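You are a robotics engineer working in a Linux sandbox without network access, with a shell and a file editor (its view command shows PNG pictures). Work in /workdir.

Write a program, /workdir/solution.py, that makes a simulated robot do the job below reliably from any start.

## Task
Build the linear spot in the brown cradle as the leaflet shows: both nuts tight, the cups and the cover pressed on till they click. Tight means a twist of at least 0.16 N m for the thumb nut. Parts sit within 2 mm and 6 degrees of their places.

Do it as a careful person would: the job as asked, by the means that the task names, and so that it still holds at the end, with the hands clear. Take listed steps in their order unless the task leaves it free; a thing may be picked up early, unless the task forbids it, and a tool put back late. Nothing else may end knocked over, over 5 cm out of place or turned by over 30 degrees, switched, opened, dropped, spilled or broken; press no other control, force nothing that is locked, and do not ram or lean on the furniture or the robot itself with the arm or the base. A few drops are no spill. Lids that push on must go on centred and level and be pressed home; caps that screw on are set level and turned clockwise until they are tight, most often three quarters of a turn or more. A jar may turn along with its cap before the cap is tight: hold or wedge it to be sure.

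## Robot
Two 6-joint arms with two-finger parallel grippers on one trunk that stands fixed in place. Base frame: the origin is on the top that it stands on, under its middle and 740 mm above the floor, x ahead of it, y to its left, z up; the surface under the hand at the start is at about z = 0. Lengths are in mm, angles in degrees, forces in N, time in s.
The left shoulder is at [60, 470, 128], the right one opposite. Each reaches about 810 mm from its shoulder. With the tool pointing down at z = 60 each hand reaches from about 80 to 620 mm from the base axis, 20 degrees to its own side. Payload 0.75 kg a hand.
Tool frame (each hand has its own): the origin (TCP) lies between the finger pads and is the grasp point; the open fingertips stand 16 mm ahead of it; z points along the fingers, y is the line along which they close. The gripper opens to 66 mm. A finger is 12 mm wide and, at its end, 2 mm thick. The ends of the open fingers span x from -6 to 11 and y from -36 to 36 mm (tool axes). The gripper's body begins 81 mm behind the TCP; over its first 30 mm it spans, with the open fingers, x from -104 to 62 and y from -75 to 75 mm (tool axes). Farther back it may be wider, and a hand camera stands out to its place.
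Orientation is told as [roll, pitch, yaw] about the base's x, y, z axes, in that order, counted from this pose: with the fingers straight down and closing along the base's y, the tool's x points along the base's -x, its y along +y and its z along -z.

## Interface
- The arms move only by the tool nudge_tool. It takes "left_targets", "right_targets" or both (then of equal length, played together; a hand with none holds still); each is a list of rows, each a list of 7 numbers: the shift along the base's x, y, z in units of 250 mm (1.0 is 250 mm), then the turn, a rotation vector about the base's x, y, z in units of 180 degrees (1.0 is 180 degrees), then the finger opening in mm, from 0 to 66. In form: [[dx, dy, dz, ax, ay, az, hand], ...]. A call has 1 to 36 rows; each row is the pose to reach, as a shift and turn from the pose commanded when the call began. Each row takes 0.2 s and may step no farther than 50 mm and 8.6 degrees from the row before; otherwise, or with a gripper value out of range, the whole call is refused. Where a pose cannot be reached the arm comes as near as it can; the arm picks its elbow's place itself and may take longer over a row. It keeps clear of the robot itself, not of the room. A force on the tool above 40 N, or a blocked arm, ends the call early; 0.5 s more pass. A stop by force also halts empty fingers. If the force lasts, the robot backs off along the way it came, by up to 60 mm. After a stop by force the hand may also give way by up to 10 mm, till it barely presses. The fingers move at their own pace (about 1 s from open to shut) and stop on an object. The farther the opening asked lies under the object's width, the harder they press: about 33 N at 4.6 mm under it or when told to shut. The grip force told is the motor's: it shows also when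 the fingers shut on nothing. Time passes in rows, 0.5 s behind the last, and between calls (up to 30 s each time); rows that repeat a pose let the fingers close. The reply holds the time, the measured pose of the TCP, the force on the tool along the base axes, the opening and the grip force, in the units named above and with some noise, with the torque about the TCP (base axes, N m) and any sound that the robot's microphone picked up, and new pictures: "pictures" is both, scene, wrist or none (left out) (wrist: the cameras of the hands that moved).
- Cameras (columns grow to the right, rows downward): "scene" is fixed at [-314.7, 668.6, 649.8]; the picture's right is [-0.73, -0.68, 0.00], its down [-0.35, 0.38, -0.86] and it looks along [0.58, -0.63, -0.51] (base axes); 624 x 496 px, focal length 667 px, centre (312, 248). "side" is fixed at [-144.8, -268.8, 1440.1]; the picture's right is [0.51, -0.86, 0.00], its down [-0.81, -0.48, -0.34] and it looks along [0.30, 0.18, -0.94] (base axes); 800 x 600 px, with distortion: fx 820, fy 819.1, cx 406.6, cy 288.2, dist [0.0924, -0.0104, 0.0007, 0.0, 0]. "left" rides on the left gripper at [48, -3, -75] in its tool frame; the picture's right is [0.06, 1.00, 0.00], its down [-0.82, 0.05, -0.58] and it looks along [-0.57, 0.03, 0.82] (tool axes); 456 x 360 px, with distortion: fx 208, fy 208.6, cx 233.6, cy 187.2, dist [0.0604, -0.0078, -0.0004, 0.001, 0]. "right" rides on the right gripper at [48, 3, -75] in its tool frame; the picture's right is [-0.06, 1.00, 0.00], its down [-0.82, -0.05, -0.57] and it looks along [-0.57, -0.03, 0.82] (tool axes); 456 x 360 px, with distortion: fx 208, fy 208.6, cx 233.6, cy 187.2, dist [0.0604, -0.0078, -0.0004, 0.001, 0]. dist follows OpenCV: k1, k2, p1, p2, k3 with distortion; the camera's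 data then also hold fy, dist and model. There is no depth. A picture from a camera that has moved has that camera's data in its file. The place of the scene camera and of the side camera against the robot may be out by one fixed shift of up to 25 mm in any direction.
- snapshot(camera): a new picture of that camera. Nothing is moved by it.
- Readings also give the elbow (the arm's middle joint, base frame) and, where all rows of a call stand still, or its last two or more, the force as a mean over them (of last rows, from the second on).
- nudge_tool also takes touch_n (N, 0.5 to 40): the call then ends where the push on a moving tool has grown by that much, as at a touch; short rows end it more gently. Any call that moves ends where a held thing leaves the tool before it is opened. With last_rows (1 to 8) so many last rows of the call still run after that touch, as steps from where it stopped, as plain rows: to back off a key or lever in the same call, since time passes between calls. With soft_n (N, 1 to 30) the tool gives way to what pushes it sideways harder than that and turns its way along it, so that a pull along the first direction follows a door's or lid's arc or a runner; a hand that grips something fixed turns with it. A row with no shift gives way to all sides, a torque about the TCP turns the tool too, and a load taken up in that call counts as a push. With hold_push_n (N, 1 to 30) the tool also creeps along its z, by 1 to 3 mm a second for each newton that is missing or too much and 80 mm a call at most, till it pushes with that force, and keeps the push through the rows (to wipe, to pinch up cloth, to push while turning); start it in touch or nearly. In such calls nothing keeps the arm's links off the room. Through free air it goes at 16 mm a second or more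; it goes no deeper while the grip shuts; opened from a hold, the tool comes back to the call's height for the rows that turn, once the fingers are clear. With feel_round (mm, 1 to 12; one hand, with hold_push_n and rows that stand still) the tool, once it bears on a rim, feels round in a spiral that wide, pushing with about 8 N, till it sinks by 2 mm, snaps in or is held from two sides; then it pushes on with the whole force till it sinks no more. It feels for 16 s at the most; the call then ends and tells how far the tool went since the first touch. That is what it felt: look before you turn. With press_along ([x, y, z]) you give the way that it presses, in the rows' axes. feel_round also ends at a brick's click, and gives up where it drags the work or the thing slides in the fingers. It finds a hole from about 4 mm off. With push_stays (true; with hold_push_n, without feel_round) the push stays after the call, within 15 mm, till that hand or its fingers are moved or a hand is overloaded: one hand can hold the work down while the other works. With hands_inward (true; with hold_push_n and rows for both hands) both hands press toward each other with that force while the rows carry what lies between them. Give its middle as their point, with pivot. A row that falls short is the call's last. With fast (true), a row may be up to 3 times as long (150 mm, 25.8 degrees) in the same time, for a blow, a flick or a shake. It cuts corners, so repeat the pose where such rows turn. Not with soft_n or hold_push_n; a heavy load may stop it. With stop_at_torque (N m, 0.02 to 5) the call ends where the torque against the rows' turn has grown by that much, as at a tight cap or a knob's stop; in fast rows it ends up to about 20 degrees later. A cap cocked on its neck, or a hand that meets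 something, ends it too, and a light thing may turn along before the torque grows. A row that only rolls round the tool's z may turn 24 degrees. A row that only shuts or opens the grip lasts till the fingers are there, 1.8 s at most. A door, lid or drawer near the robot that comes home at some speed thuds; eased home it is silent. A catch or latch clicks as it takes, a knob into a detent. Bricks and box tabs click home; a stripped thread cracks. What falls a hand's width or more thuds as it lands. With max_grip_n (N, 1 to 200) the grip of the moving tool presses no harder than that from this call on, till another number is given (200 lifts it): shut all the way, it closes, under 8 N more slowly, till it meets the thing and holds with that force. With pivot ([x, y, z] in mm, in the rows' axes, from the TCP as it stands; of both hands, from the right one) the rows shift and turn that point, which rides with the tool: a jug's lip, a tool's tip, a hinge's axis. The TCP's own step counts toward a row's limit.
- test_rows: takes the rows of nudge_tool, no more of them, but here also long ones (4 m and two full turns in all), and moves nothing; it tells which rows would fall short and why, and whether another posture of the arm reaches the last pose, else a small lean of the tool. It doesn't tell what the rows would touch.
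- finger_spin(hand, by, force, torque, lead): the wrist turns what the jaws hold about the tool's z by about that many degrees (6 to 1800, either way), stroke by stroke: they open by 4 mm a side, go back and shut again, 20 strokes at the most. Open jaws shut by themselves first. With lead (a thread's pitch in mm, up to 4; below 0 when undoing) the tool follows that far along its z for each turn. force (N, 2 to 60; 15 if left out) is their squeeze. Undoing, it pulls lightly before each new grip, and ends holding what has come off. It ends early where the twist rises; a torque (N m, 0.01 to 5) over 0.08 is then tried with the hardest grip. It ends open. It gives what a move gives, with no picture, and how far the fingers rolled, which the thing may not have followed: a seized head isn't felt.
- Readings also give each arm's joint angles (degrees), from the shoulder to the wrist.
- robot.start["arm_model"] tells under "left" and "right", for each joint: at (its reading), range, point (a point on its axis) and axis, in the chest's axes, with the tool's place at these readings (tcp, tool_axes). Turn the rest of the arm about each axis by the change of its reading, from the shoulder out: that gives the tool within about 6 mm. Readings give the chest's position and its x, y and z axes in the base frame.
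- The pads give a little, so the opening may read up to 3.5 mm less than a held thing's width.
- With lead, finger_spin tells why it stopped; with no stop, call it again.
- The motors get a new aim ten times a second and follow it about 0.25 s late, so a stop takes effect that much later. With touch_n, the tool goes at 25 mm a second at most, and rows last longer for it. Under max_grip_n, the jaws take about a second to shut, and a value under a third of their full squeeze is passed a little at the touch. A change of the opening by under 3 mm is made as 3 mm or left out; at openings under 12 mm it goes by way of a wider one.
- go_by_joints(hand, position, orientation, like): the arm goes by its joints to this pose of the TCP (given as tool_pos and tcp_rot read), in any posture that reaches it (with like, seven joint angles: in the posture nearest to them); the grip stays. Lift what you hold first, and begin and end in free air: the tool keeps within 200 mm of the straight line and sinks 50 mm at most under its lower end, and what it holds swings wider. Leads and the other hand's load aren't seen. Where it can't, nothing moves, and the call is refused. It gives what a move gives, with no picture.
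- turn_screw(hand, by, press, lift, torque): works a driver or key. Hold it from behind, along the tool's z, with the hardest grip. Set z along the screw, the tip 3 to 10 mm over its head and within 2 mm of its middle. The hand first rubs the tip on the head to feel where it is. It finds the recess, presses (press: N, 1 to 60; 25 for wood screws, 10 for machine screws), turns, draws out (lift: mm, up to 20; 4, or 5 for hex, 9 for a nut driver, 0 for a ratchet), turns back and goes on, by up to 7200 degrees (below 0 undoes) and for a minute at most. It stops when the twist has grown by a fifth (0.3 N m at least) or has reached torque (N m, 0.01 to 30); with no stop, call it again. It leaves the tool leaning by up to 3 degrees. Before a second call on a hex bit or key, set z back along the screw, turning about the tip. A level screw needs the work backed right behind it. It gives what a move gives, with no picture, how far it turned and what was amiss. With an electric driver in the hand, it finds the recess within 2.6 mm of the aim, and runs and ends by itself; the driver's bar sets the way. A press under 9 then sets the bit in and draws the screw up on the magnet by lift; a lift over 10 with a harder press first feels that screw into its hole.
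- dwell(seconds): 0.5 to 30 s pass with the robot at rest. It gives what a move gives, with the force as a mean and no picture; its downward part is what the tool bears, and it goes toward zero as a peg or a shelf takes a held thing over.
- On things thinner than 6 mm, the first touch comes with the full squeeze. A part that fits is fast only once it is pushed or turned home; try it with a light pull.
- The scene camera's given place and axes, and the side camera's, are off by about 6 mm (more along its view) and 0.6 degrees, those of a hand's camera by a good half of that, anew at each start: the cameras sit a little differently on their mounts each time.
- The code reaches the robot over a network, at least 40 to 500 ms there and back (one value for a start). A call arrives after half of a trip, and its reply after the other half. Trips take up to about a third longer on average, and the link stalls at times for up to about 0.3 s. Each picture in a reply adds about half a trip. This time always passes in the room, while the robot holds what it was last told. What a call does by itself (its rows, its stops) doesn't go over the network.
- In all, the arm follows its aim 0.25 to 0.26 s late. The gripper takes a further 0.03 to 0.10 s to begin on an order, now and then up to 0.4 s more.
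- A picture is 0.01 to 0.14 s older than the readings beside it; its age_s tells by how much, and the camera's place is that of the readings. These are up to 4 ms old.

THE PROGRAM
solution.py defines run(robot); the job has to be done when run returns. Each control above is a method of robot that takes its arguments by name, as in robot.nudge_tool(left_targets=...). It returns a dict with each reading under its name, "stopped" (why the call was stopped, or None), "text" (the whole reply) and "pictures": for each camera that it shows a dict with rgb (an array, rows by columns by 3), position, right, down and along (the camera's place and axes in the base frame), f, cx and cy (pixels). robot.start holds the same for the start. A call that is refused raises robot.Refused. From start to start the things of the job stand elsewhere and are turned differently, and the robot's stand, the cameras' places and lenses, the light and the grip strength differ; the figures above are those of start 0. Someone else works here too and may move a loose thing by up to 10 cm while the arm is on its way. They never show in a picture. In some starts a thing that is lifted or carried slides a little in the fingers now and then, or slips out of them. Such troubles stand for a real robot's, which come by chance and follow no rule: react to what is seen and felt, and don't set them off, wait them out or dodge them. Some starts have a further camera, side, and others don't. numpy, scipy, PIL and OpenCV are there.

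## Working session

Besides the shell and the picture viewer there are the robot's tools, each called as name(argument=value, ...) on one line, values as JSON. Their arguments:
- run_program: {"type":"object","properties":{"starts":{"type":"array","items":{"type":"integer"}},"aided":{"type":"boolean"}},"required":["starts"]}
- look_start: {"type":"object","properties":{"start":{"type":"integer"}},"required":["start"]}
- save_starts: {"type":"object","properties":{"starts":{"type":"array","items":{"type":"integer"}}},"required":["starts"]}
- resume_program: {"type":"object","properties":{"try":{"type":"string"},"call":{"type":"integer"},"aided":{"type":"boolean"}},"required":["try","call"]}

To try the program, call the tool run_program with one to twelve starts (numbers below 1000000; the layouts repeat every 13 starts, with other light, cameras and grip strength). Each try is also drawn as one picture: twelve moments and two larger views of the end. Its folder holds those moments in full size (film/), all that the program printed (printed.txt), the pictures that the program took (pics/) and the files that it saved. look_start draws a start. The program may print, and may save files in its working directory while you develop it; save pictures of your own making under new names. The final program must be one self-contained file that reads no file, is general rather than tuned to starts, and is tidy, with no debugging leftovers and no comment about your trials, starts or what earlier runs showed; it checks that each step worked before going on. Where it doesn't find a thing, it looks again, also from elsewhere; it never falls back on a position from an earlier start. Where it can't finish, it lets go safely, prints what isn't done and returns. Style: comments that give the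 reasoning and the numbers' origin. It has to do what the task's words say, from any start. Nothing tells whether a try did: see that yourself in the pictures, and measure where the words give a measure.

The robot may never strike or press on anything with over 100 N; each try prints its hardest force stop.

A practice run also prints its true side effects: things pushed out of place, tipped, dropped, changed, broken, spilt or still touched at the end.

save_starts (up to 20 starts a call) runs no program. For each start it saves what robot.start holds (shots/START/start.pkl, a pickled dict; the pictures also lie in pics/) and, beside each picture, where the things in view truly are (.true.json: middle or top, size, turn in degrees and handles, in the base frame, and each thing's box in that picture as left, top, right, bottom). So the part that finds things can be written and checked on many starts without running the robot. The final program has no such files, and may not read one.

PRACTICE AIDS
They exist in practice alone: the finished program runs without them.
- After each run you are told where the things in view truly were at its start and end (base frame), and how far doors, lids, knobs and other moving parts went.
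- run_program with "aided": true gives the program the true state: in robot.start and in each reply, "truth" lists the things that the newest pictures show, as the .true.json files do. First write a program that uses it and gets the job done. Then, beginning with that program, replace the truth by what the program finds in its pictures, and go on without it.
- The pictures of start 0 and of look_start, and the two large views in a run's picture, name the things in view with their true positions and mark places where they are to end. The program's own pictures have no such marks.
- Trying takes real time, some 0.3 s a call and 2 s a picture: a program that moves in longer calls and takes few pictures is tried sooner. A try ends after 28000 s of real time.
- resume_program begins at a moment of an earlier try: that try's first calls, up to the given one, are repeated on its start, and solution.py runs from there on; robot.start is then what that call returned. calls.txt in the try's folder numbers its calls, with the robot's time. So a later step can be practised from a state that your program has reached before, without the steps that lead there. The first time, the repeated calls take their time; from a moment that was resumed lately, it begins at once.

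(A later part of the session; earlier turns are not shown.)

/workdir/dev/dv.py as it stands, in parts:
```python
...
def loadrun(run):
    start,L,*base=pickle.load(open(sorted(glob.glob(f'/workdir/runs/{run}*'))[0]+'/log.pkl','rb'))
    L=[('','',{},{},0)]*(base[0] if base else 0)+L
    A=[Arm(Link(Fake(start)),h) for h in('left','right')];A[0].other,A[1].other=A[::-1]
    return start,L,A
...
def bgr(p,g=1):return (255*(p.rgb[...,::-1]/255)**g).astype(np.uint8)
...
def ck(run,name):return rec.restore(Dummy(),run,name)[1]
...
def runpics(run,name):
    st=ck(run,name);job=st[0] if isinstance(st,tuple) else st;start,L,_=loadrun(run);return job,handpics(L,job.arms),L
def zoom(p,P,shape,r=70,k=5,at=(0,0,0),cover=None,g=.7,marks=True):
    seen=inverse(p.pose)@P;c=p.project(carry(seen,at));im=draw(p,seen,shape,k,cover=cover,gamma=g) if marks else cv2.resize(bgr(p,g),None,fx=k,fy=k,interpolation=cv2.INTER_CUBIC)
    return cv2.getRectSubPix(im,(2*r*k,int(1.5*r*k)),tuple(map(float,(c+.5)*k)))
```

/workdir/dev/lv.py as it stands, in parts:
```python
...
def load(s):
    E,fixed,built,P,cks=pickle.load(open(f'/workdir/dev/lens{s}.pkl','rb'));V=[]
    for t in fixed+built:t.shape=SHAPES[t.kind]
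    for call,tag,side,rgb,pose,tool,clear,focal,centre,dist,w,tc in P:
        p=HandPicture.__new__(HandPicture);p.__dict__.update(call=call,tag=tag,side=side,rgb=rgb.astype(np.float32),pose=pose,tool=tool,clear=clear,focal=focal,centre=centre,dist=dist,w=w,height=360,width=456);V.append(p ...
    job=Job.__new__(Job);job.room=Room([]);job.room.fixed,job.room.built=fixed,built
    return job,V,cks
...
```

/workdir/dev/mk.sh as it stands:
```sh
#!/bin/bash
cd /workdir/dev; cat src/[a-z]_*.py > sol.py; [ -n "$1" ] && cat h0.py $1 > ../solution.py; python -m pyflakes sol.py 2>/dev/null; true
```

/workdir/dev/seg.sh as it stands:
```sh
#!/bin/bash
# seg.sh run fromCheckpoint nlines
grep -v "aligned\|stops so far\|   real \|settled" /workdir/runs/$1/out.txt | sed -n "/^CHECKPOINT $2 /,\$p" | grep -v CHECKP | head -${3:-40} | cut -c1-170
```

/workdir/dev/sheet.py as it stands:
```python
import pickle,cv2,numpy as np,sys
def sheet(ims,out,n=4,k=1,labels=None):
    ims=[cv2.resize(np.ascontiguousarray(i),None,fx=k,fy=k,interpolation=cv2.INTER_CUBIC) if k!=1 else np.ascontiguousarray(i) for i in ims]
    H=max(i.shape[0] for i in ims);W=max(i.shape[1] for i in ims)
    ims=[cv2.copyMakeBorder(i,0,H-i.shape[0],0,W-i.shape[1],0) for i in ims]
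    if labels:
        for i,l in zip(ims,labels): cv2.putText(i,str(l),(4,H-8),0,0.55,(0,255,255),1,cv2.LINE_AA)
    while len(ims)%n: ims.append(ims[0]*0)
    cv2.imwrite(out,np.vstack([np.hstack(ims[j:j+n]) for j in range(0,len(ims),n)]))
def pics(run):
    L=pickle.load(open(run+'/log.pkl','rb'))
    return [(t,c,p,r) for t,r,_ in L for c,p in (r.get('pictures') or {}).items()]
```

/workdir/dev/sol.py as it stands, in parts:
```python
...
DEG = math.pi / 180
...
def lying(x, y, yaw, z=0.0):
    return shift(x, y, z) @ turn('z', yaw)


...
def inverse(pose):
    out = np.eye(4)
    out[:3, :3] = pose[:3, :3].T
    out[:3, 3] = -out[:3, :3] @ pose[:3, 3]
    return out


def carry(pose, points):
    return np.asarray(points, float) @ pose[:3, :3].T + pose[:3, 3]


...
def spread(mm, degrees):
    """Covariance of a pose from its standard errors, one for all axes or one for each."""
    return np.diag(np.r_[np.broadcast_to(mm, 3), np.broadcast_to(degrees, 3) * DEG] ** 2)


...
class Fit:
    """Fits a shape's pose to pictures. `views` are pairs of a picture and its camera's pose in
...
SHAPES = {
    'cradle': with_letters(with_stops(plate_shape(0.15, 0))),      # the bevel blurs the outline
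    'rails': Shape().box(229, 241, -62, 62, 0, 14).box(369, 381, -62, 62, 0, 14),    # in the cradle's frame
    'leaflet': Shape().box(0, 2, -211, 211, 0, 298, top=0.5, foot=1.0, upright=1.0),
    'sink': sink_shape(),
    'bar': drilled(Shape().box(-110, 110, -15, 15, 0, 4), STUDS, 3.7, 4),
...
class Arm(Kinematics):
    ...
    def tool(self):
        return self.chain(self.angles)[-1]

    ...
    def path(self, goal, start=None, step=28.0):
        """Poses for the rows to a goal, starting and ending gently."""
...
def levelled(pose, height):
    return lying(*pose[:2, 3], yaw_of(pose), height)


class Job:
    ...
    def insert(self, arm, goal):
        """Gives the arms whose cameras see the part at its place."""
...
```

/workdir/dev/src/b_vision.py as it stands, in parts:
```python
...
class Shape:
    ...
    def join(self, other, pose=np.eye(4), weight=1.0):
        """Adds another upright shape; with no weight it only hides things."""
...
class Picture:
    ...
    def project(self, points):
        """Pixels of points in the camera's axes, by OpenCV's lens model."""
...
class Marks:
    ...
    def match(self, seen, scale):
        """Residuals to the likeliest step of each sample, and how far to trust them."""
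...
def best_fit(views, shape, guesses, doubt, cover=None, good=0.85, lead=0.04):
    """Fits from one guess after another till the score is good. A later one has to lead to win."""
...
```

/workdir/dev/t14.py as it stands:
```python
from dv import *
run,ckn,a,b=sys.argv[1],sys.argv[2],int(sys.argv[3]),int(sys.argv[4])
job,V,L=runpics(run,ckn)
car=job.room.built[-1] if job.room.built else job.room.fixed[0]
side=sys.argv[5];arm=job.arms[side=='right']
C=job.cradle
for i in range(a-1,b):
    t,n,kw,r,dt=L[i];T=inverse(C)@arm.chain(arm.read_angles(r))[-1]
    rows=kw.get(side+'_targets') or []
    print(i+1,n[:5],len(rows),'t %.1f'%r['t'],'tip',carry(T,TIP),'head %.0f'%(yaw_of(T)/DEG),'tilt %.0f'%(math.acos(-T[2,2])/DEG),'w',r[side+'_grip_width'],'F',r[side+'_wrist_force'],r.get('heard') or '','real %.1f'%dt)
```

```bash
cd /workdir/dev; echo == 48; grep -v "aligned\|stops so far\|   real \|settled\|CHECKP" ../runs/044_start48/out.txt | sed -n '/^CLIP/,/Traceback/p' | cut -c1-170 | tail -28; echo == 49;  grep -v "aligned\|stops so far\|   real \|settled\|CHECKP" ../runs/044_start49/out.txt | sed -n '/^LENS/,/Traceback/p' | cut -c1-170 | tail -48 | head -30
```

```text
== 48
  measured [ 0.04  0.1   0.04 -0.01  0.08  0.02] 1.0 off [-0.26  0.24  6.16 -0.14  0.27 -0.21]
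  lowered to 34.5 1078 [ 0.68 -0.57 -5.42 -0.9  -0.57  0.05] [0.4, 1.4, -0.6]
  lowered to 25.0 1083 [ 0.57  0.25  0.55 -1.08 -0.82  0.08] [0.3, -0.5, 3.0]
  seat clip 1088 [-0.34  0.65  0.2  -0.19  0.91  0.02] 0.94 53
  sink at [  0.96   0.06 179.92]
CLIP 1088 2526 left False 4.2 [ 83.66 -31.9    0.34] [145.   0.   0.] tilt 11 9.0
  refit clip [-0.09  0.23 -0.01 -0.03 -0.   -0.59] 1.0 25
  refit clip [ 0.08 -0.03 -0.1  -0.04  0.01  0.06] 1.0 32
  at grasp [ 0.38  1.97  0.23 -1.28  0.57 -0.01]
TROUBLE 1099 the fingers did not close on the clip
  found [(0.97, array([ 83.54, -32.42,  -0.06]))] near [ 83.47 -31.86   0.  ]
CLIP 1108 2585 right False 4.4 [ 83.54 -32.42  -0.06] [145.   0.   0.] tilt 19 9.0
  refit clip [-0.   -0.22 -0.06  0.03  0.    0.23] 1.0 33
  refit clip [ 0.38 -0.14 -0.11  0.03  0.03 -0.19] 1.0 36
  at grasp [-0.1   0.65 -0.5   0.45 -0.27  0.12]
TROUBLE 1119 the fingers did not close on the clip
  found [(0.98, array([ 82.09, -34.37,   0.37]))] near [ 83.98 -32.15  -0.  ]
CLIP 1127 2631 right False 4.8 [ 82.09 -34.37   0.37] [145.  45.   0.] tilt 29 9.0
  refit clip [ 0.18 -0.2  -0.23  0.12  0.09  0.55] 1.0 44
  refit clip [-0.11  0.04 -0.08  0.05  0.03 -0.16] 1.0 48
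  at grasp [ 0.3   0.58  0.41 -0.91  0.05  0.36]
TROUBLE 1138 the fingers did not close on the clip
  found [(0.98, array([ 80.9 , -37.95,   0.43]))] near [ 82.27 -34.35   0.  ]
CLIP 1146 2677 left False 6.1 [ 80.9  -37.95   0.43] [145.   0.   0.] tilt 11 9.0
  refit clip [ 0.19  0.42 -0.01 -0.11 -0.    0.23] 1.0 25
  refit clip [ 0.    0.14 -0.08 -0.01  0.    0.28] 1.0 32
  at grasp [-0.16  1.11  1.5  -1.01  0.36 -0.24]
Traceback (most recent call last):
== 49
  seat lens 612 [-0.25 -0.19  0.57 -0.21  0.08  0.  ] 0.95 22
  sink at [  -0.19    0.13 -179.98]
LENS 612 1638 right True 7.0 [ 215.6  -265.23   -0.3 ] [378.7   38.37  47.6 ] tilt 21 9.0
  refit lens [ 0.21 -0.13  0.1   0.06  0.01  0.  ] 0.94 38
  refit lens [ 0.14  0.11  0.13 -0.01 -0.04 -0.  ] 0.83 39
  at grasp [-0.09 -0.36 -0.24  0.51  0.65  0.01]
  in hand [ 1.69  0.97 -0.61  0.02 -9.14  0.03] 0.96 24 19.4
  in hand [-0.02 -0.02 -0.01  0.   -0.15  0.  ] 0.96 24 19.4
  in hand [ 0.06 -0.05 -0.02 -0.06 -0.41 -0.  ] 0.96 24 19.4
  measured [-0.2   0.29  0.05 -0.1  -0.23 -0.  ] 0.86 off [-0.64  0.54  6.29 -0.04 -0.17 -0.01]
  measured [ 0.03 -0.01  0.    0.01 -0.02 -0.  ] 0.89 off [ 1.18 -0.4   8.82 -0.26 -0.63  0.06]
  lowered to 48.6 639 [ 0.61  0.14 -4.74 -0.11  0.43 -0.02] [-2.1, -3.5, -3.2]
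  seat lens 644 [-0.14  0.01  0.37 -0.23  0.14  0.  ] 0.95 22
  sink at [ -0.35   0.16 179.92]
LENS 644 1712 right True 9.5 [460.02 -20.61  -0.19] [378.75  70.17  47.6 ] tilt 29 9.0
  refit lens [0.12 0.02 0.07 0.04 0.02 0.01] 0.9 38
  refit lens [ 0.09 -0.06  0.1   0.01  0.03  0.  ] 0.9 40
  at grasp [ 0.81  0.16  0.22 -0.35  0.41  0.12]
  in hand [  2.83   0.2   -0.66  -0.04 -15.21  -0.1 ] 0.73 24 19.4
  in hand [-0.1   0.08 -0.2  -0.08 -0.07 -0.  ] 0.79 24 19.4
TROUBLE 659 no free way for the right arm
  in hand [ 0.06 -0.05 -0.08 -0.08 -0.13  0.  ] 0.83 24 19.6
  lowered to -1.523633198958817 673 [ 0.99 -0.72  0.04  0.33 -0.23 -0.21] [4.3, 3.7, 4.4]
LENS 678 1779 right True 9.5 [460.4  -19.24  -0.02] [378.75  70.17  47.6 ] tilt 29 9.0
  refit lens [-3.15 -0.19 -0.25  0.03 -0.09  0.02] 0.91 38
  refit lens [0.44 0.17 0.24 0.01 0.03 0.  ] 0.91 40
  at grasp [ 0.26 -0.1   0.38 -0.38  0.07  0.14]
  in hand [  2.97  -0.06  -0.71  -0.04 -15.2   -0.11] 0.85 24 19.4
  in hand [-0.09  0.08 -0.12 -0.05 -0.13 -0.  ] 0.79 24 19.4
TROUBLE 693 no free way for the right arm
```

```bash
cd /workdir/dev; cat > t26.py <<'EOF'
import re,glob,sys,collections
D=collections.defaultdict(list)
for f in sorted(glob.glob(f'/workdir/runs/{sys.argv[1]}_*/out.txt')):
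    cur=None
    for l in open(f):
        m=re.match(r'^([A-Z]+) (\d+) \d+ (\w+) (True|False) .* tilt (\d+)',l)
        if m:cur=(m[1],int(m[5]),f.split('start')[1][:-8],m[2])
        m=re.match(r'  in hand \[(.*)\] ([\d.]+) (\d+)',l)
        if m and cur:
            g=list(map(float,m[1].split()));D[cur[:2]].append((g[4],float(m[2]),cur[2],cur[3],g[0],g[2]));cur=None
for k in sorted(D):print(k,len(D[k]),' '.join('%.0f/%.2f%s'%(p,s,'(%s:%s)'%(r,c) if abs(p)>3 else '') for p,s,r,c,x,z in D[k] if abs(p)>1.5 or s<.8))
EOF
python t26.py 044; python - <<'EOF'
import sys;sys.path.insert(0,'/workdir/dev')
from dv import *
job,V,L=runpics('044_start49','644');ps=[v for v in V if 644<v.call<=670];print([p.call for p in ps])
ims=[cv2.resize(bgr(p,1.3)[130:330,130:330],None,fx=2.2,fy=2.2,interpolation=cv2.INTER_CUBIC) for p in ps[1:4]]
for run,a in(('044_start43',1080),('044_start48',1099),('044_start48',1119),('044_start48',1138)):
    _,L,_=loadrun(run);r=L[a-1][3];print(run,a,r['left_grip_width'],r['right_grip_width'])
job,V,L=runpics('044_start43','1068');ps=[v for v in V if 1068<v.call<=1090];print([p.call for p in ps])
ims+=[cv2.resize(bgr(p,.8)[130:330,130:330],None,fx=2.2,fy=2.2,interpolation=cv2.INTER_CUBIC) for p in ps[:3]]
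sheet(ims,'/workdir/dev/v/a.png',3,1)
EOF
```

```text
('BAR', 5) 7 
('BAR', 13) 1 
('BAR', 29) 6 
('CARRIER', 5) 6 
('CARRIER', 13) 2 
('CARRIER', 29) 4 
('CLIP', 3) 2 
('CLIP', 5) 24 
('CLIP', 13) 1 
('CLIP', 29) 1 
('COVER', 5) 4 
('COVER', 29) 5 
('CUP', 5) 19 
('CUP', 11) 2 
('CUP', 13) 16 
('CUP', 21) 10 
('CUP', 29) 8 
('LENS', 3) 26 
('LENS', 5) 1 
('LENS', 11) 10 
('LENS', 13) 6 -0/0.75
('LENS', 19) 6 
('LENS', 21) 8 -0/0.73 -9/0.90(41:713) -9/0.94(45:725) -9/0.96(49:612)
('LENS', 29) 8 -9/0.83(48:690) -15/0.73(49:644) -15/0.85(49:678) -15/0.81(49:710) -15/0.81(49:740)
('NUT', 0) 24 
('NUT', 5) 2 
('NUT', 21) 1 
('SINK', 5) 7 0/0.70 0/0.76 0/0.77
('SINK', 29) 6 0/0.78
('STRIP', 3) 1 
('STRIP', 5) 6 
('STRIP', 13) 1 
('STRIP', 29) 4 0/0.67
[646, 649, 657, 659, 662]
044_start43 1080 66.0 18.3
044_start48 1099 18.0 66.0
044_start48 1119 26.2 18.2
044_start48 1138 26.2 18.4
[1070, 1073, 1084, 1086, 1088, 1090]
```

View /workdir/dev/v/a.png

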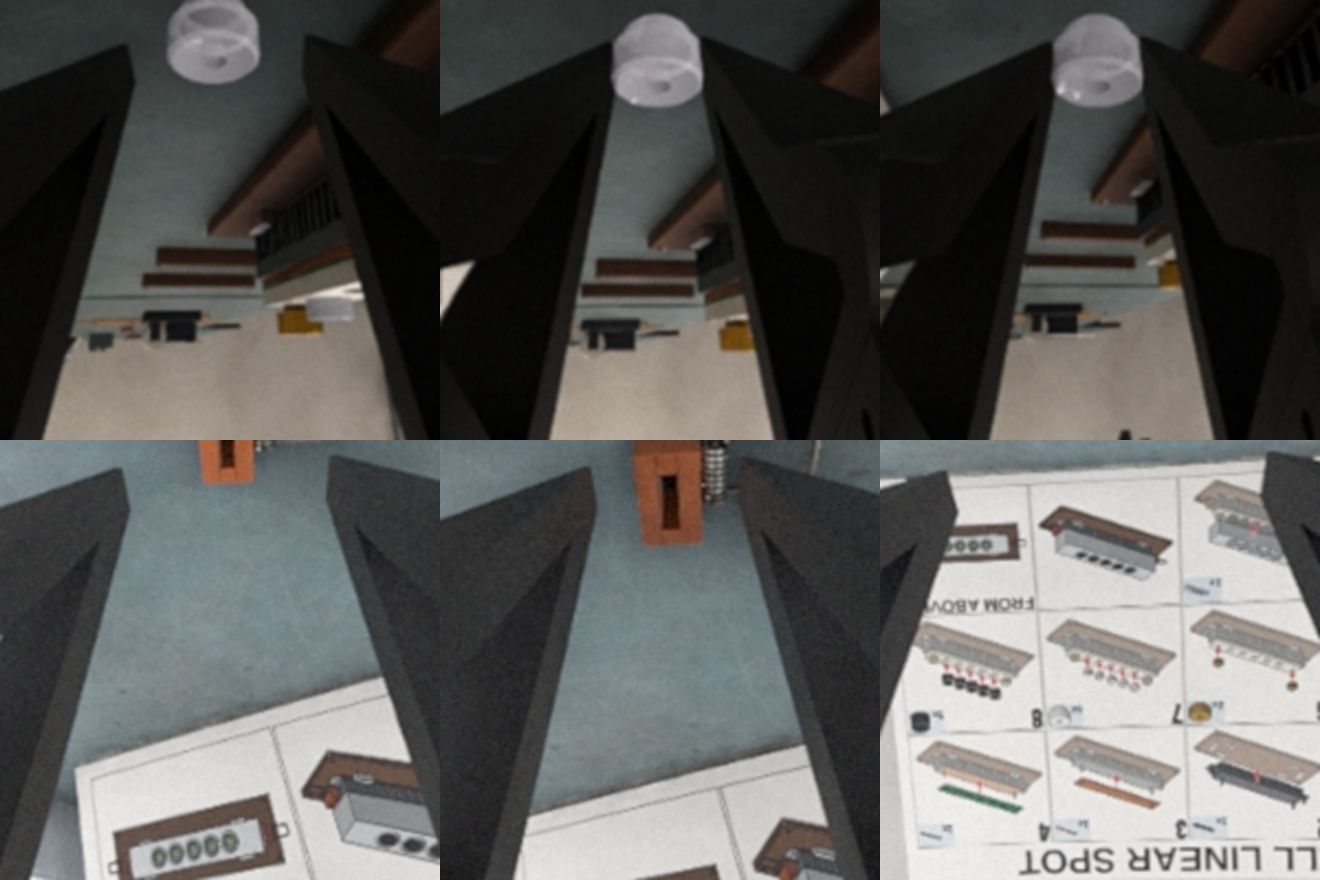

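```bash
cd /workdir/dev; python - <<'EOF'
import sys;sys.path.insert(0,'/workdir/dev')
from dv import *
job,V,L=runpics('044_start48','1121')
clip=[t for t in job.room.built if t.kind=='clip'][0]
job2=ck('044_start48','1140');P=job2.last_seen['clip']
ims=[]
def show(p,P):
    f=best_fit([(p,p.pose)],SHAPES['clip'],[P],spread(2,3));P=f.pose;seen=inverse(p.pose)@P;k=9
    im=cv2.resize(bgr(p,.7),None,fx=k,fy=k,interpolation=cv2.INTER_CUBIC)
    for z in(3,5,8):
      for y in(-8,8):
        a=np.linspace(0,2*math.pi,24);q=p.project(carry(seen,np.c_[9.7+3.2*np.cos(a),a*0+y,z+3.2*np.sin(a)]))
        cv2.polylines(im,[((q+.5)*k).astype(np.int32)],False,{3:(0,255,0),5:(0,255,255),8:(255,0,255)}[z],1,cv2.LINE_AA)
    c=(p.project(carry(seen,(8,0,8)))+.5)*k;print(p.call,round(f.score,2),inverse(seen)[:3,3])
    ims.append(cv2.getRectSubPix(im,(600,500),tuple(map(float,c))))
for p in V:
    if p.call in(1129,1131,1132,1133):show(p,lying(82.09,-34.37,76*DEG))
job,V,L=runpics('044_start43','1068');c=[t for t in job.room.loose if t.kind=='clip'][0]
for p in V:
    if p.call in(1070,1073):show(p,c.pose)
sheet(ims[:4],'/workdir/dev/v/a.png',2,1)
EOF
```

```text
1129 0.98 [ -2.96 -78.84  97.64]
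1132 1.0 [ -0.48 -79.4   74.3 ]
1070 1.0 [  5.    50.61 121.85]
1073 1.0 [ 2.41 51.75 96.28]
```

View /workdir/dev/v/a.png

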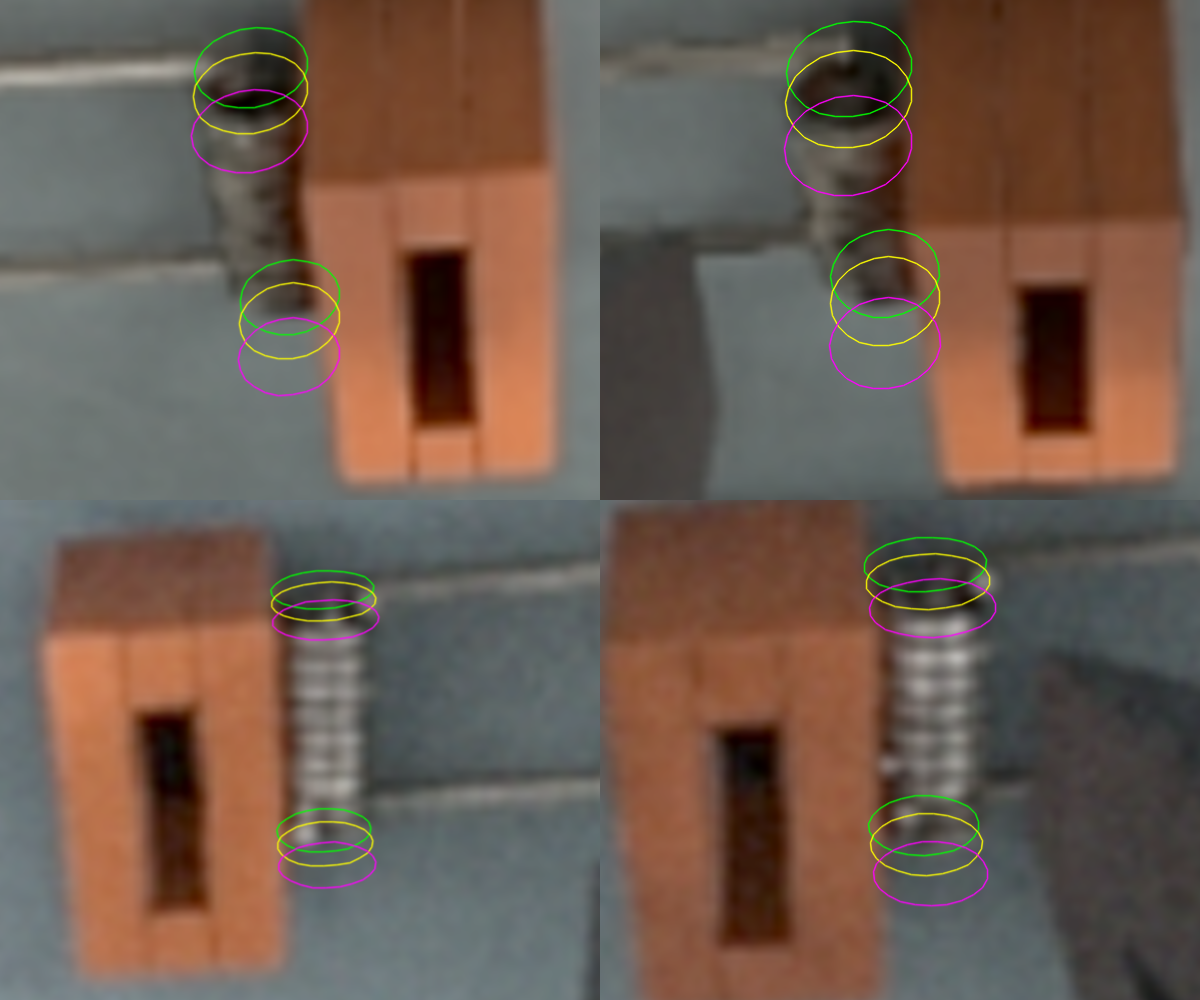

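```bash
cd /workdir/dev; echo == 41; ./seg.sh 044_start41 197 26; python t14.py 044_start41 197 208 214 left | cut -c1-120;  python t14.py 044_start41 197 232 236 left| cut -c1-120; python t14.py 044_start41 197 254 260 left| cut -c1-120; echo == 42; ./seg.sh 044_start42 622 42
```

```text
== 41
STRIP 197 461 left True 13.3 [528.59 171.85   1.02] [379.32 -62.27  44.  ] tilt 29 3.5
  refit strip [ 0.3  -0.43 -0.18 -0.02 -0.46 -0.28] 0.83 46
  refit strip [ 0.09  0.05 -0.13 -0.04 -0.06  0.04] 0.82 48
  at grasp [-1.84  0.9  -2.13  0.32 -0.14 -0.09]
TROUBLE 214 the fingers did not close on the strip
  found [(0.98, array([517.67, 171.89,   0.78]))] near [528.18 171.48   0.  ]
STRIP 222 524 left True 7.7 [517.67 171.89   0.78] [379.32 -62.27  44.  ] tilt 29 6.0
  refit strip [ 0.48  0.02 -0.14 -0.03 -0.56 -0.29] 0.87 46
  refit strip [ 0.07 -0.1  -0.2  -0.03 -0.15 -0.03] 0.78 48
  at grasp [-1.55 -0.27 -1.74  0.45  0.44  0.04]
TROUBLE 236 the fingers did not close on the strip
  found [(0.94, array([508.46, 172.04,   1.1 ]))] near [517.57 171.35   0.  ]
STRIP 244 578 left True 5.3 [508.46 172.04   1.1 ] [379.32 -62.27  44.  ] tilt 29 9.0
  refit strip [ 0.24  0.36 -0.13 -0.02 -0.76 -0.07] 0.84 49
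  refit strip [ 0.09 -0.14 -0.28  0.   -0.02 -0.05] 0.75 52
  at grasp [-1.25  0.37 -1.35  0.34  0.27 -0.03]
  in hand [ 0.16  0.32 -0.14 -0.32  0.07 -0.39] 0.67 49 28.7
  in hand [ 0.16  0.16  0.26 -0.1  -0.58  0.12] 0.73 49 28.7
  in hand [-0.46  0.04 -0.1   0.61  0.96 -0.05] 0.93 49 28.7
  measured [ 0.65 -0.13 -0.72  1.57 -0.17 -0.  ] 0.81 off [ 1.31 -1.92  5.93  1.6  -0.03 -0.11]
  measured [ 0.04 -0.01 -0.08  0.36  0.67 -0.04] 0.86 off [0.36 0.47 5.67 2.49 0.85 0.01]
  lowered to 59.0 275 [ 0.63 -0.54 -4.29  1.76  1.33 -0.06] [1.9, -2.4, 0.5]
  lowered to 43.0 280 [-0.33 -0.73 -0.91  1.26  2.49 -0.04] [-0.8, -0.7, -0.5]
  seat strip 287 [-0.66 -0.66 -0.01 -0.32 -0.11  0.1 ] 0.97 78
  sink at [   0.84   -0.45 -179.96]
CARRIER 287 674 right True 1.6 [256.68  -1.92   0.08] [379.08 -61.33  45.6 ] tilt 5 9.0
208 nudge 13 t 494.4 tip [ 234.06 -149.13    4.57] head -0 tilt 29 w 37.0 F [-2.4, 1.5, 3.0]  real 2.4
209 nudge 13 t 497.6 tip [ 233.74 -149.97    4.6 ] head -0 tilt 30 w 37.0 F [-3.5, 1.0, 2.3]  real 2.7
210 nudge 13 t 500.8 tip [ 233.85 -149.9     4.61] head -0 tilt 30 w 37.0 F [-2.6, 1.1, 5.1]  real 2.1
211 nudge 13 t 504.1 tip [ 233.78 -149.75    4.62] head -0 tilt 30 w 37.3 F [-3.0, 1.6, 4.6]  real 2.5
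212 nudge 3 t 505.3 tip [ 233.81 -149.73    4.59] head -0 tilt 30 w 37.3 F [3.3, -1.9, 1.5]  real 1.1
213 nudge 3 t 506.5 tip [ 233.71 -149.44    5.14] head -0 tilt 30 w 37.0 F [0.6, -0.5, -0.1]  real 0.8
214 nudge 1 t 507.8 tip [ 233.59 -150.62    5.86] head -0 tilt 30 w 0.0 F [-0.8, 0.6, 0.2]  real 1.4
232 nudge 13 t 554.6 tip [ 233.57 -138.51    4.28] head -1 tilt 29 w 41.2 F [-3.7, 1.9, 5.3]  real 2.2
233 nudge 13 t 557.8 tip [ 233.6  -138.49    4.4 ] head -1 tilt 29 w 41.2 F [-5.2, 2.5, 5.4]  real 2.3
234 nudge 3 t 559.1 tip [ 233.52 -138.48    4.37] head -1 tilt 29 w 41.6 F [-1.5, -0.2, 2.8]  real 0.7
235 nudge 3 t 560.3 tip [ 233.81 -137.54    4.37] head -1 tilt 29 w 41.6 F [-2.8, 1.1, -0.7]  real 0.8
236 nudge 1 t 561.8 tip [ 233.53 -139.78    5.73] head -1 tilt 29 w 0.0 F [-0.8, 1.1, -0.2]  real 1.1
254 nudge 13 t 608.2 tip [ 249.13 -130.7     3.76] head -1 tilt 29 w 47.9 F [-0.5, -0.4, 5.1]  real 1.9
255 nudge 13 t 611.5 tip [ 249.21 -130.46    3.89] head -1 tilt 29 w 48.2 F [-1.6, 0.5, 4.4]  real 2.0
256 nudge 3 t 612.7 tip [ 249.27 -130.46    4.01] head -1 tilt 29 w 48.2 F [1.0, -2.0, 1.2]  real 0.9
257 nudge 3 t 614.0 tip [ 249.11 -129.56    4.02] head -1 tilt 29 w 47.9 F [-2.4, 1.0, -1.1]  real 0.8
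258 nudge 1 t 615.2 tip [ 249.02 -129.94    4.12] head -1 tilt 29 w 28.7 F [-1.2, -0.2, -0.2]  real 1.2
259 nudge 1 t 616.0 tip [ 249.   -130.09    4.23] head -1 tilt 29 w 28.7 F [-1.0, 0.9, -0.3]  real 1.5
260 nudge 7 t 618.5 tip [ 249.04 -130.84   32.24] head -1 tilt 29 w 28.7 F [1.6, -0.6, -1.1]  real 3.3
== 42
LENS 622 1518 right True 7.8 [ 370.11 -312.31   -0.35] [386.51  71.94  47.6 ] tilt 29 9.0
  refit lens [ 0.54  0.19  0.15  0.07 -0.04  0.01] 0.85 39
  refit lens [ 0.02 -0.25  0.08  0.05  0.03  0.  ] 0.88 39
  at grasp [-0.2  -0.42  0.08  0.7   0.32 -0.24]
  in hand [-0.06 -0.48 -0.01  0.1  -0.02  0.  ] 0.83 25 19.4
  in hand [-0.36  0.26  0.24 -0.07 -8.52  0.13] 0.79 26 19.4
  in hand [ 2.61 -0.43 -0.87  0.15 -8.96  0.14] 0.82 26 19.4
  measured [-1.1   0.58  1.7  -0.56 17.21 -0.22] 0.55 off [-7.12  0.25 12.16 -0.63 16.69 -0.31]
  in hand [ 0.19  0.06 -0.31 -0.04 -0.07 -0.  ] 0.84 26 19.4
  measured [ 1.27 -0.27  0.9   0.04  0.23 -0.  ] 0.74 off [ 2.27 -0.49 10.28 -0.12 -1.97  0.02]
  lowered to 48.6 660 [ 33.33  -0.86  55.1   -0.23 -12.8   -0.12] [-1.6, -3.1, 0.0]
  lowered to 48.6 673 [33.56 -1.15 -4.05  0.64 -8.98 -0.09] [3.5, 5.2, -0.6]
  seat lens 678 [0.92 0.84 4.48 0.02 0.02 0.01] 0.39 36
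  seat lens 680 [ 1.59 -1.08  1.95  0.44  0.5   0.01] 0.38 36
  seat lens 683 [ 0.55  2.29 -2.8  -0.17  0.45  0.  ] 0.25 20
TROUBLE 683 the lens is not seated
LENS 685 1681 right True 11.4 [446.25 -13.49  -0.31] [386.33   7.94  47.6 ] tilt 13 9.0
  refit lens [ 0.01 -0.13  0.04  0.03  0.05 -0.02] 0.98 37
  refit lens [ 0.07  0.09  0.06 -0.01  0.04 -0.  ] 1.0 32
  at grasp [-0.04  0.22 -0.72  0.45 -0.01 -0.2 ]
  in hand [ 0.05  0.45  0.1  -0.   -0.02  0.  ] 0.94 24 19.4
  in hand [-0.03 -0.01  0.05 -0.01 -0.16  0.  ] 0.92 24 19.4
  in hand [ 0.11 -0.05  0.05  0.03 -0.34  0.  ] 0.84 24 19.4
  measured [-0.94 -0.14 -0.12 -0.02 -0.21 -0.  ] 0.92 off [-1.42 -1.05  5.7  -0.1   0.13 -0.07]
  measured [ 0.19  0.04  0.14 -0.01 -0.02  0.  ] 0.87 off [-0.04 -0.41  6.39  0.   -0.25 -0.08]
  lowered to 48.6 712 [-0.92 -0.35 -4.73  0.06  0.69 -0.03] [0.2, -0.5, -1.6]
  seat lens 717 [ 0.38 -0.28  0.38 -0.07  0.14 -0.  ] 0.91 22
  sink at [  -0.27    0.34 -179.89]
  found [(0.99, array([459.83,  98.56,   0.12]))] near [386.25  73.16   0.  ]
LENS 724 1775 left True 5.0 [459.83  98.56   0.12] [386.31  72.16  47.6 ] tilt 3 9.0
  refit lens [-0.46  0.07  0.03  0.03 -0.   -0.  ] 1.0 32
  refit lens [-0.18  0.06  0.01  0.01 -0.01 -0.  ] 1.0 33
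  at grasp [-0.18 -0.1   0.07  0.48 -0.17  0.06]
  in hand [ 0.23 -0.22  0.15  0.03  0.05 -0.  ] 1.0 20 19.4
  in hand [-0.   -0.01  0.09  0.04  0.06 -0.  ] 1.0 20 19.4
  in hand [-0.06 -0.02  0.04  0.04  0.1  -0.  ] 0.99 21 19.4
  measured [-0.41 -0.05  0.02  0.04 -0.   -0.  ] 0.99 off [-0.34 -1.85  5.67 -0.47  0.02 -0.46]
  measured [-0.09  0.04 -0.03 -0.01 -0.02 -0.  ] 0.95 off [-0.08  0.67  7.09  0.15 -0.05  0.  ]
  lowered to 48.6 749 [-0.57 -0.83 -5.05 -1.19  0.06  0.14] [-1.1, 2.6, -0.8]
  seat lens 754 [-0.44 -0.42  0.25  0.11 -0.07  0.  ] 1.0 22
  sink at [ -0.51   0.73 179.97]
CUP 754 1838 right True 0.8 [ 215.44 -343.35    0.03] [385.77 -23.92  53.6 ] tilt 13 9.0
```

```bash
cd /workdir/dev; cat > t27.py <<'EOF'
import re,glob,sys,collections
import numpy as np
for f in sorted(glob.glob(f'/workdir/runs/{sys.argv[1]}_*/out.txt')):
    cur=None;s=f.split('start')[1][:-8]
    for l in open(f):
        m=re.match(r'^([A-Z]+) (\d+) \d+ (\w+) (True|False) .* tilt (\d+)',l)
        if m:cur=(m[1],m[2],'t'+m[5]);n=0;k=0
        m=re.match(r'  (in hand|measured) \[(.*?)\] ([\d.]+)',l)
        if m and cur:
            g=np.array(list(map(float,m[2].split())));n+=1
            big=np.abs(g[:3]).max()>(1.6 if m[1]=='in hand' else 2.2) or np.abs(g[3:]).max()>3
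            if big or float(m[3])<.65:print(s,*cur,n,m[1],g.round(1),m[3])
        m=re.match(r'  seat (\w+) (\d+) \[(.*?)\] ([\d.]+)',l)
        if m:
            g=np.array(list(map(float,m[3].split())))
            if np.abs(g[:2]).max()>2 or abs(g[2])>2.2 or float(m[4])<.7:print(s,*cur,'SEAT',m[2],g.round(1),m[4])
        m=re.match(r'  refit (\w+) \[(.*?)\] ([\d.]+)',l)
        if m:
            g=np.array(list(map(float,m[2].split())))
            if np.abs(g[:3]).max()>2 or float(m[3])<.65:print(s,*cur,'REFIT',g.round(1),m[3])
        if l.startswith('  found') or l.startswith('stock') and cur:print(s,l[:110].strip())
EOF
python t27.py 044 | cut -c1-150
```

```text
39 SINK 98 t5 4 measured [-2.4  0.3  0.4  0.7 -0.3  0. ] 0.87
39 BAR 147 t13 1 in hand [ 0.3  1.6  0.  -0.3  0.  -0.1] 0.99
39 BAR 147 t13 4 measured [-2.2 -0.2  1.7  1.   0.2  0.1] 0.92
39 NUT 417 t5 REFIT [0. 0. 0. 0. 0. 0.] 0.0
39 found [(0.91, array([507.11,  68.34,   0.31]))] near [433.23  68.38   0.  ]
39 LENS 733 t21 2 in hand [ 1.8 -0.  -0.4 -0.1 -9.3 -0.1] 0.96
39 CUP 773 t5 SEAT 806 [-0.7  0.2  3.3  0.   0.1  0. ] 0.9
39 CUP 888 t5 1 in hand [-0.1 -2.4  0.2 -0.  -0.   0. ] 0.95
40 LENS 684 t11 3 in hand [  2.7   0.4  -5.   -0.3 -15.    0.1] 0.88
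40 LENS 684 t11 4 measured [-1.6 -0.3  5.5  0.5 15.1 -0.1] 0.79
40 LENS 759 t29 2 in hand [-0.   0.1 -0.   0.  -0.2  0. ] 0.64
40 LENS 759 t29 4 measured [-0.4  0.5 -0.2 -0.2 -0.1 -0. ] 0.62
40 CUP 799 t5 SEAT 840 [-1.8 -0.1  3.4  0.   0.3 -0. ] 0.92
40 CUP 1039 t29 SEAT 1105 [0.5 1.1 2.6 0.  0.1 0. ] 0.91
41 SINK 98 t29 REFIT [-3.2  0.1  0.9  0.  -0.3 -0. ] 0.86
41 BAR 151 t29 REFIT [-3.5 -0.2  0.1  0.1 -0.6 -0.1] 0.99
41 BAR 151 t29 4 measured [ 2.7  0.  -0.3  0.9 -0.  -0.2] 0.92
41 found [(0.98, array([517.67, 171.89,   0.78]))] near [528.18 171.48   0.  ]
41 found [(0.94, array([508.46, 172.04,   1.1 ]))] near [517.57 171.35   0.  ]
41 NUT 337 t0 SEAT 442 [ 0.2  0.8  2.4 -1.1 -0.   0. ] 0.89
41 LENS 713 t21 1 in hand [ 1.8  1.  -0.5 -0.1 -9.1 -0.2] 0.9
41 LENS 713 t21 SEAT 748 [-1.1  0.4  3.1 -0.  -0.3 -0. ] 0.66
41 CUP 805 t5 SEAT 839 [-0.9  0.4  3.4  0.1  0.3  0. ] 0.91
41 CUP 862 t5 SEAT 898 [-0.4 -0.   2.4 -0.  -0.  -0. ] 0.87
41 CUP 920 t13 SEAT 954 [-0.9  0.2  2.4  0.1 -0.4  0. ] 0.9
41 CUP 975 t13 1 in hand [ 0.4 -2.   0.1 -0.4  0.2 -0. ] 0.95
42 BAR 151 t5 1 in hand [ 0.  -1.8 -0.3  0.7  0.1 -0.2] 0.96
42 LENS 591 t21 2 in hand [ 1.9  0.1 -0.4  0.1 -9.3  0.1] 0.92
42 LENS 622 t29 2 in hand [-0.4  0.3  0.2 -0.1 -8.5  0.1] 0.79
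42 LENS 622 t29 3 in hand [ 2.6 -0.4 -0.9  0.2 -9.   0.1] 0.82
42 LENS 622 t29 4 measured [-1.1  0.6  1.7 -0.6 17.2 -0.2] 0.55
42 LENS 622 t29 SEAT 678 [0.9 0.8 4.5 0.  0.  0. ] 0.39
42 LENS 622 t29 SEAT 680 [ 1.6 -1.1  2.   0.4  0.5  0. ] 0.38
42 LENS 622 t29 SEAT 683 [ 0.6  2.3 -2.8 -0.2  0.4  0. ] 0.25
42 found [(0.99, array([459.83,  98.56,   0.12]))] near [386.25  73.16   0.  ]
42 CUP 983 t29 REFIT [-0.8  0.4 -0.1 -0.  -0.  -0. ] 0.04
42 found [(0.9, array([ 434.33, -273.3 ,   -0.14]))] near [ 482.61 -253.6    -0.  ]
43 SINK 98 t29 4 measured [-3.2  0.4 -0.1  0.8 -0.4 -0.1] 0.78
43 found [(0.99, array([256.44, 229.6 ,   1.03]))] near [279.74 188.98   0.  ]
43 LENS 714 t13 SEAT 747 [-1.   0.2  2.4 -0.3 -0.   0. ] 0.9
43 CUP 747 t5 SEAT 779 [-1.1  0.3  2.2  0.   0.3  0. ] 0.91
43 found [(0.95, array([ 456.39, -120.32,   -0.  ]))] near [ 457.81 -117.1    -0.  ]
43 found [(0.99, array([ 455.5 , -122.99,    0.2 ]))] near [ 456.   -119.99   -0.  ]
43 found [(0.97, array([ 454.41, -125.75,    0.21]))] near [ 455.26 -122.83   -0.  ]
44 NUT 455 t0 REFIT [ 4.2 -4.7  0.   0.   0.  -0. ] 0.08
44 found [(0.96, array([230.55, -31.29,  -0.02]))] near [144.98  -0.7    0.  ]
44 NUT 467 t0 1 in hand [ 0.2 -1.9  0.1 -0.   0.   0. ] 1.0
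44 LENS 765 t21 3 in hand [ 4.1  0.1 -2.4  0.2 -9.4  0.1] 0.88
45 found [(1.0, array([276.64, 250.02,   0.08]))] near [289.29 217.21   0.  ]
45 NUT 339 t0 1 in hand [ 0.   1.8  0.1 -0.1 -0.1 -0. ] 1.0
45 LENS 593 t3 1 in hand [-0.3  1.8 -0.1 -0.1 -0.  -0. ] 1.0
45 LENS 689 t11 1 in hand [ 0.1  2.   0.1 -0.1  0.   0. ] 1.0
45 LENS 689 t11 SEAT 722 [ 1.4  0.1  4.4 -0.1  0.5  0. ] 0.58
45 LENS 725 t21 1 in hand [ 1.9  1.1 -0.4  0.1 -9.1 -0. ] 0.94
45 CUP 814 t5 1 in hand [ 0.2  2.   0.1 -0.1  0.1  0. ] 0.95
45 CUP 869 t5 REFIT [ 4.4 -0.2  0.   0.   0.   0. ] 0.04
45 CUP 873 t5 1 in hand [0.6 2.  0.3 0.1 0.1 0. ] 0.92
45 found [(0.99, array([ 512.2 , -172.41,    0.18]))] near [ 443.85 -189.08    0.  ]
45 CUP 993 t13 1 in hand [ 0.1  2.   0.1 -0.1  0.   0. ] 0.96
45 COVER 1168 t5 3 in hand [ 0.8  0.  -2.8 -0.1 -1.7 -0.1] 1.0
46 SINK 98 t5 4 measured [-3.3  1.1 -0.3  2.4 -0.8 -0.1] 0.82
46 BAR 150 t5 4 measured [-2.4 -0.1  0.8  0.8 -0.2 -0. ] 0.86
46 STRIP 196 t5 1 in hand [ 0.3  1.9  0.   0.1 -0.  -0.6] 0.93
46 LENS 641 t11 REFIT [ 4.1 -3.8  0.  -0.   0.  -0. ] 0.11
46 found [(1.0, array([ 194.19, -256.4 ,    0.19]))] near [ 141.49 -336.32   -0.  ]
46 CUP 793 t13 SEAT 830 [-0.8  0.1  2.4 -0.2 -0.2  0. ] 0.9
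46 CLIP 1072 t5 1 in hand [ 0.6 -2.   0.2  0.  -0.1  0.8] 1.0
46 CLIP 1101 t5 REFIT [-3.8 -0.   0.1  0.   0.1  0.2] 1.0
46 COVER 1141 t29 1 in hand [-0.2 -3.2  0.3 -0.1  0.2  0.5] 0.99
47 SINK 98 t5 2 in hand [-0.1 -0.2 -0.1 -0.2 -0.1  0. ] 0.63
47 found [(0.87, array([ 40.54, 240.33,   0.84]))] near [ 52.71 206.41   0.  ]
47 BAR 172 t5 4 measured [-2.6 -0.1  1.2  0.8 -0.2  0. ] 0.91
47 LENS 691 t13 3 in hand [ 1.   0.1  0.3 -0.  -4.5  0. ] 0.72
47 LENS 691 t13 5 measured [ 0.2 -0.2  0.1  0.   0.   0. ] 0.59
47 CUP 728 t5 SEAT 760 [-0.6  0.1  3.3 -0.1  0.6  0. ] 0.88
48 SINK 98 t29 REFIT [ 2.1  0.3  0.3  0.3 -0.4  0. ] 0.97
48 SINK 98 t29 3 in hand [-1.7 -0.2  0.1 -0.4 -0.  -0. ] 0.85
48 LENS 660 t29 2 in hand [  3.    0.   -0.7  -0.1 -15.5   0.1] 0.87
48 LENS 690 t29 REFIT [-2.2 -0.9 -0.1  0.  -0.   0. ] 0.94
48 LENS 690 t29 1 in hand [ 1.3 -0.3 -0.4 -0.  -9.2  0.1] 0.83
48 found [(0.97, array([ 83.54, -32.42,  -0.06]))] near [ 83.47 -31.86   0.  ]
48 found [(0.98, array([ 82.09, -34.37,   0.37]))] near [ 83.98 -32.15  -0.  ]
48 found [(0.98, array([ 80.9 , -37.95,   0.43]))] near [ 82.27 -34.35   0.  ]
49 LENS 612 t21 1 in hand [ 1.7  1.  -0.6  0.  -9.1  0. ] 0.96
49 LENS 644 t29 1 in hand [  2.8   0.2  -0.7  -0.  -15.2  -0.1] 0.73
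49 LENS 678 t29 REFIT [-3.2 -0.2 -0.2  0.  -0.1  0. ] 0.91
49 LENS 678 t29 1 in hand [  3.   -0.1  -0.7  -0.  -15.2  -0.1] 0.85
49 LENS 710 t29 REFIT [-3.4  0.1 -0.3 -0.  -0.1  0. ] 0.91
49 LENS 710 t29 1 in hand [  2.9   0.5  -0.7   0.  -15.2  -0.2] 0.81
49 LENS 740 t29 REFIT [-2.8 -0.2 -0.2 -0.  -0.1  0. ] 0.9
49 LENS 740 t29 1 in hand [  3.    0.6  -0.5  -0.1 -15.2  -0.2] 0.81
51 SINK 98 t29 4 measured [-3.4  0.7 -1.4  1.4  0.1 -0.3] 0.89
51 BAR 147 t5 4 measured [-2.3 -0.2  1.5  1.   0.3  0.1] 0.96
51 LENS 556 t3 SEAT 588 [-0.5  0.8 -0.2 -0.1 -0.1  0. ] 0.51
51 LENS 588 t11 4 measured [-0.1 -0.   0.1 -0.   0.   0. ] 0.57
51 LENS 588 t11 SEAT 622 [ 2.5 -1.4  1.2  0.3  0.7  0. ] 0.36
51 CUP 752 t13 SEAT 788 [-0.2  0.4  2.4  0.2 -0.2 -0. ] 0.93
```

```bash
cd /workdir/dev; cat > t28.py <<'EOF'
from dv import *
obs=[]
for s,ckn,calls in((49,'644',(646,649,657)),(49,'612',None),(48,'660',None),(42,'591',None),(42,'622',None),(41,'713',None),(45,'725',None),(39,'733',None),(40,'759',None),(44,'765',None),(43,'714',None),(43,'612',None)):
    job,V,L=runpics(f'044_start{s}',ckn);V=[v for v in V if v.call>int(ckn)][:3]
    p=V[1];T=min([t for t in job.room.loose if t.kind=='lens'],key=lambda t:np.linalg.norm(t.pose[:3,3]-p.tool[:3,3]))
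    for v in V:v.arm=None;v.readings=None;v.s=s
    obs.append((s,T.pose,V))
pickle.dump(obs,open('lenstake.pkl','wb'))
EOF
python t28.py; cat > t29.py <<'EOF'
from dv import *
obs=pickle.load(open('lenstake.pkl','rb'));ims=[]
for s,P,V in [obs[i] for i in (0,1,3,7,10,11)]:
    p=V[1];f=Fit([(v,v.pose) for v in V[:2]],SHAPES['lens'],levelled(P,0),spread((1,1,.2),.1));print(s,round(f.score,2))
    ims.append(zoom(p,f.pose,SHAPES['lens'],30,7,(0,0,8),g=1.3,marks=False));ims.append(zoom(p,f.pose,SHAPES['lens'],30,7,(0,0,8),g=1.3))
sheet(ims,'v/a.png',4,1)
EOF
python t29.py
```

```text
49 0.9
49 0.88
42 0.88
39 0.9
43 0.96
43 1.0
```

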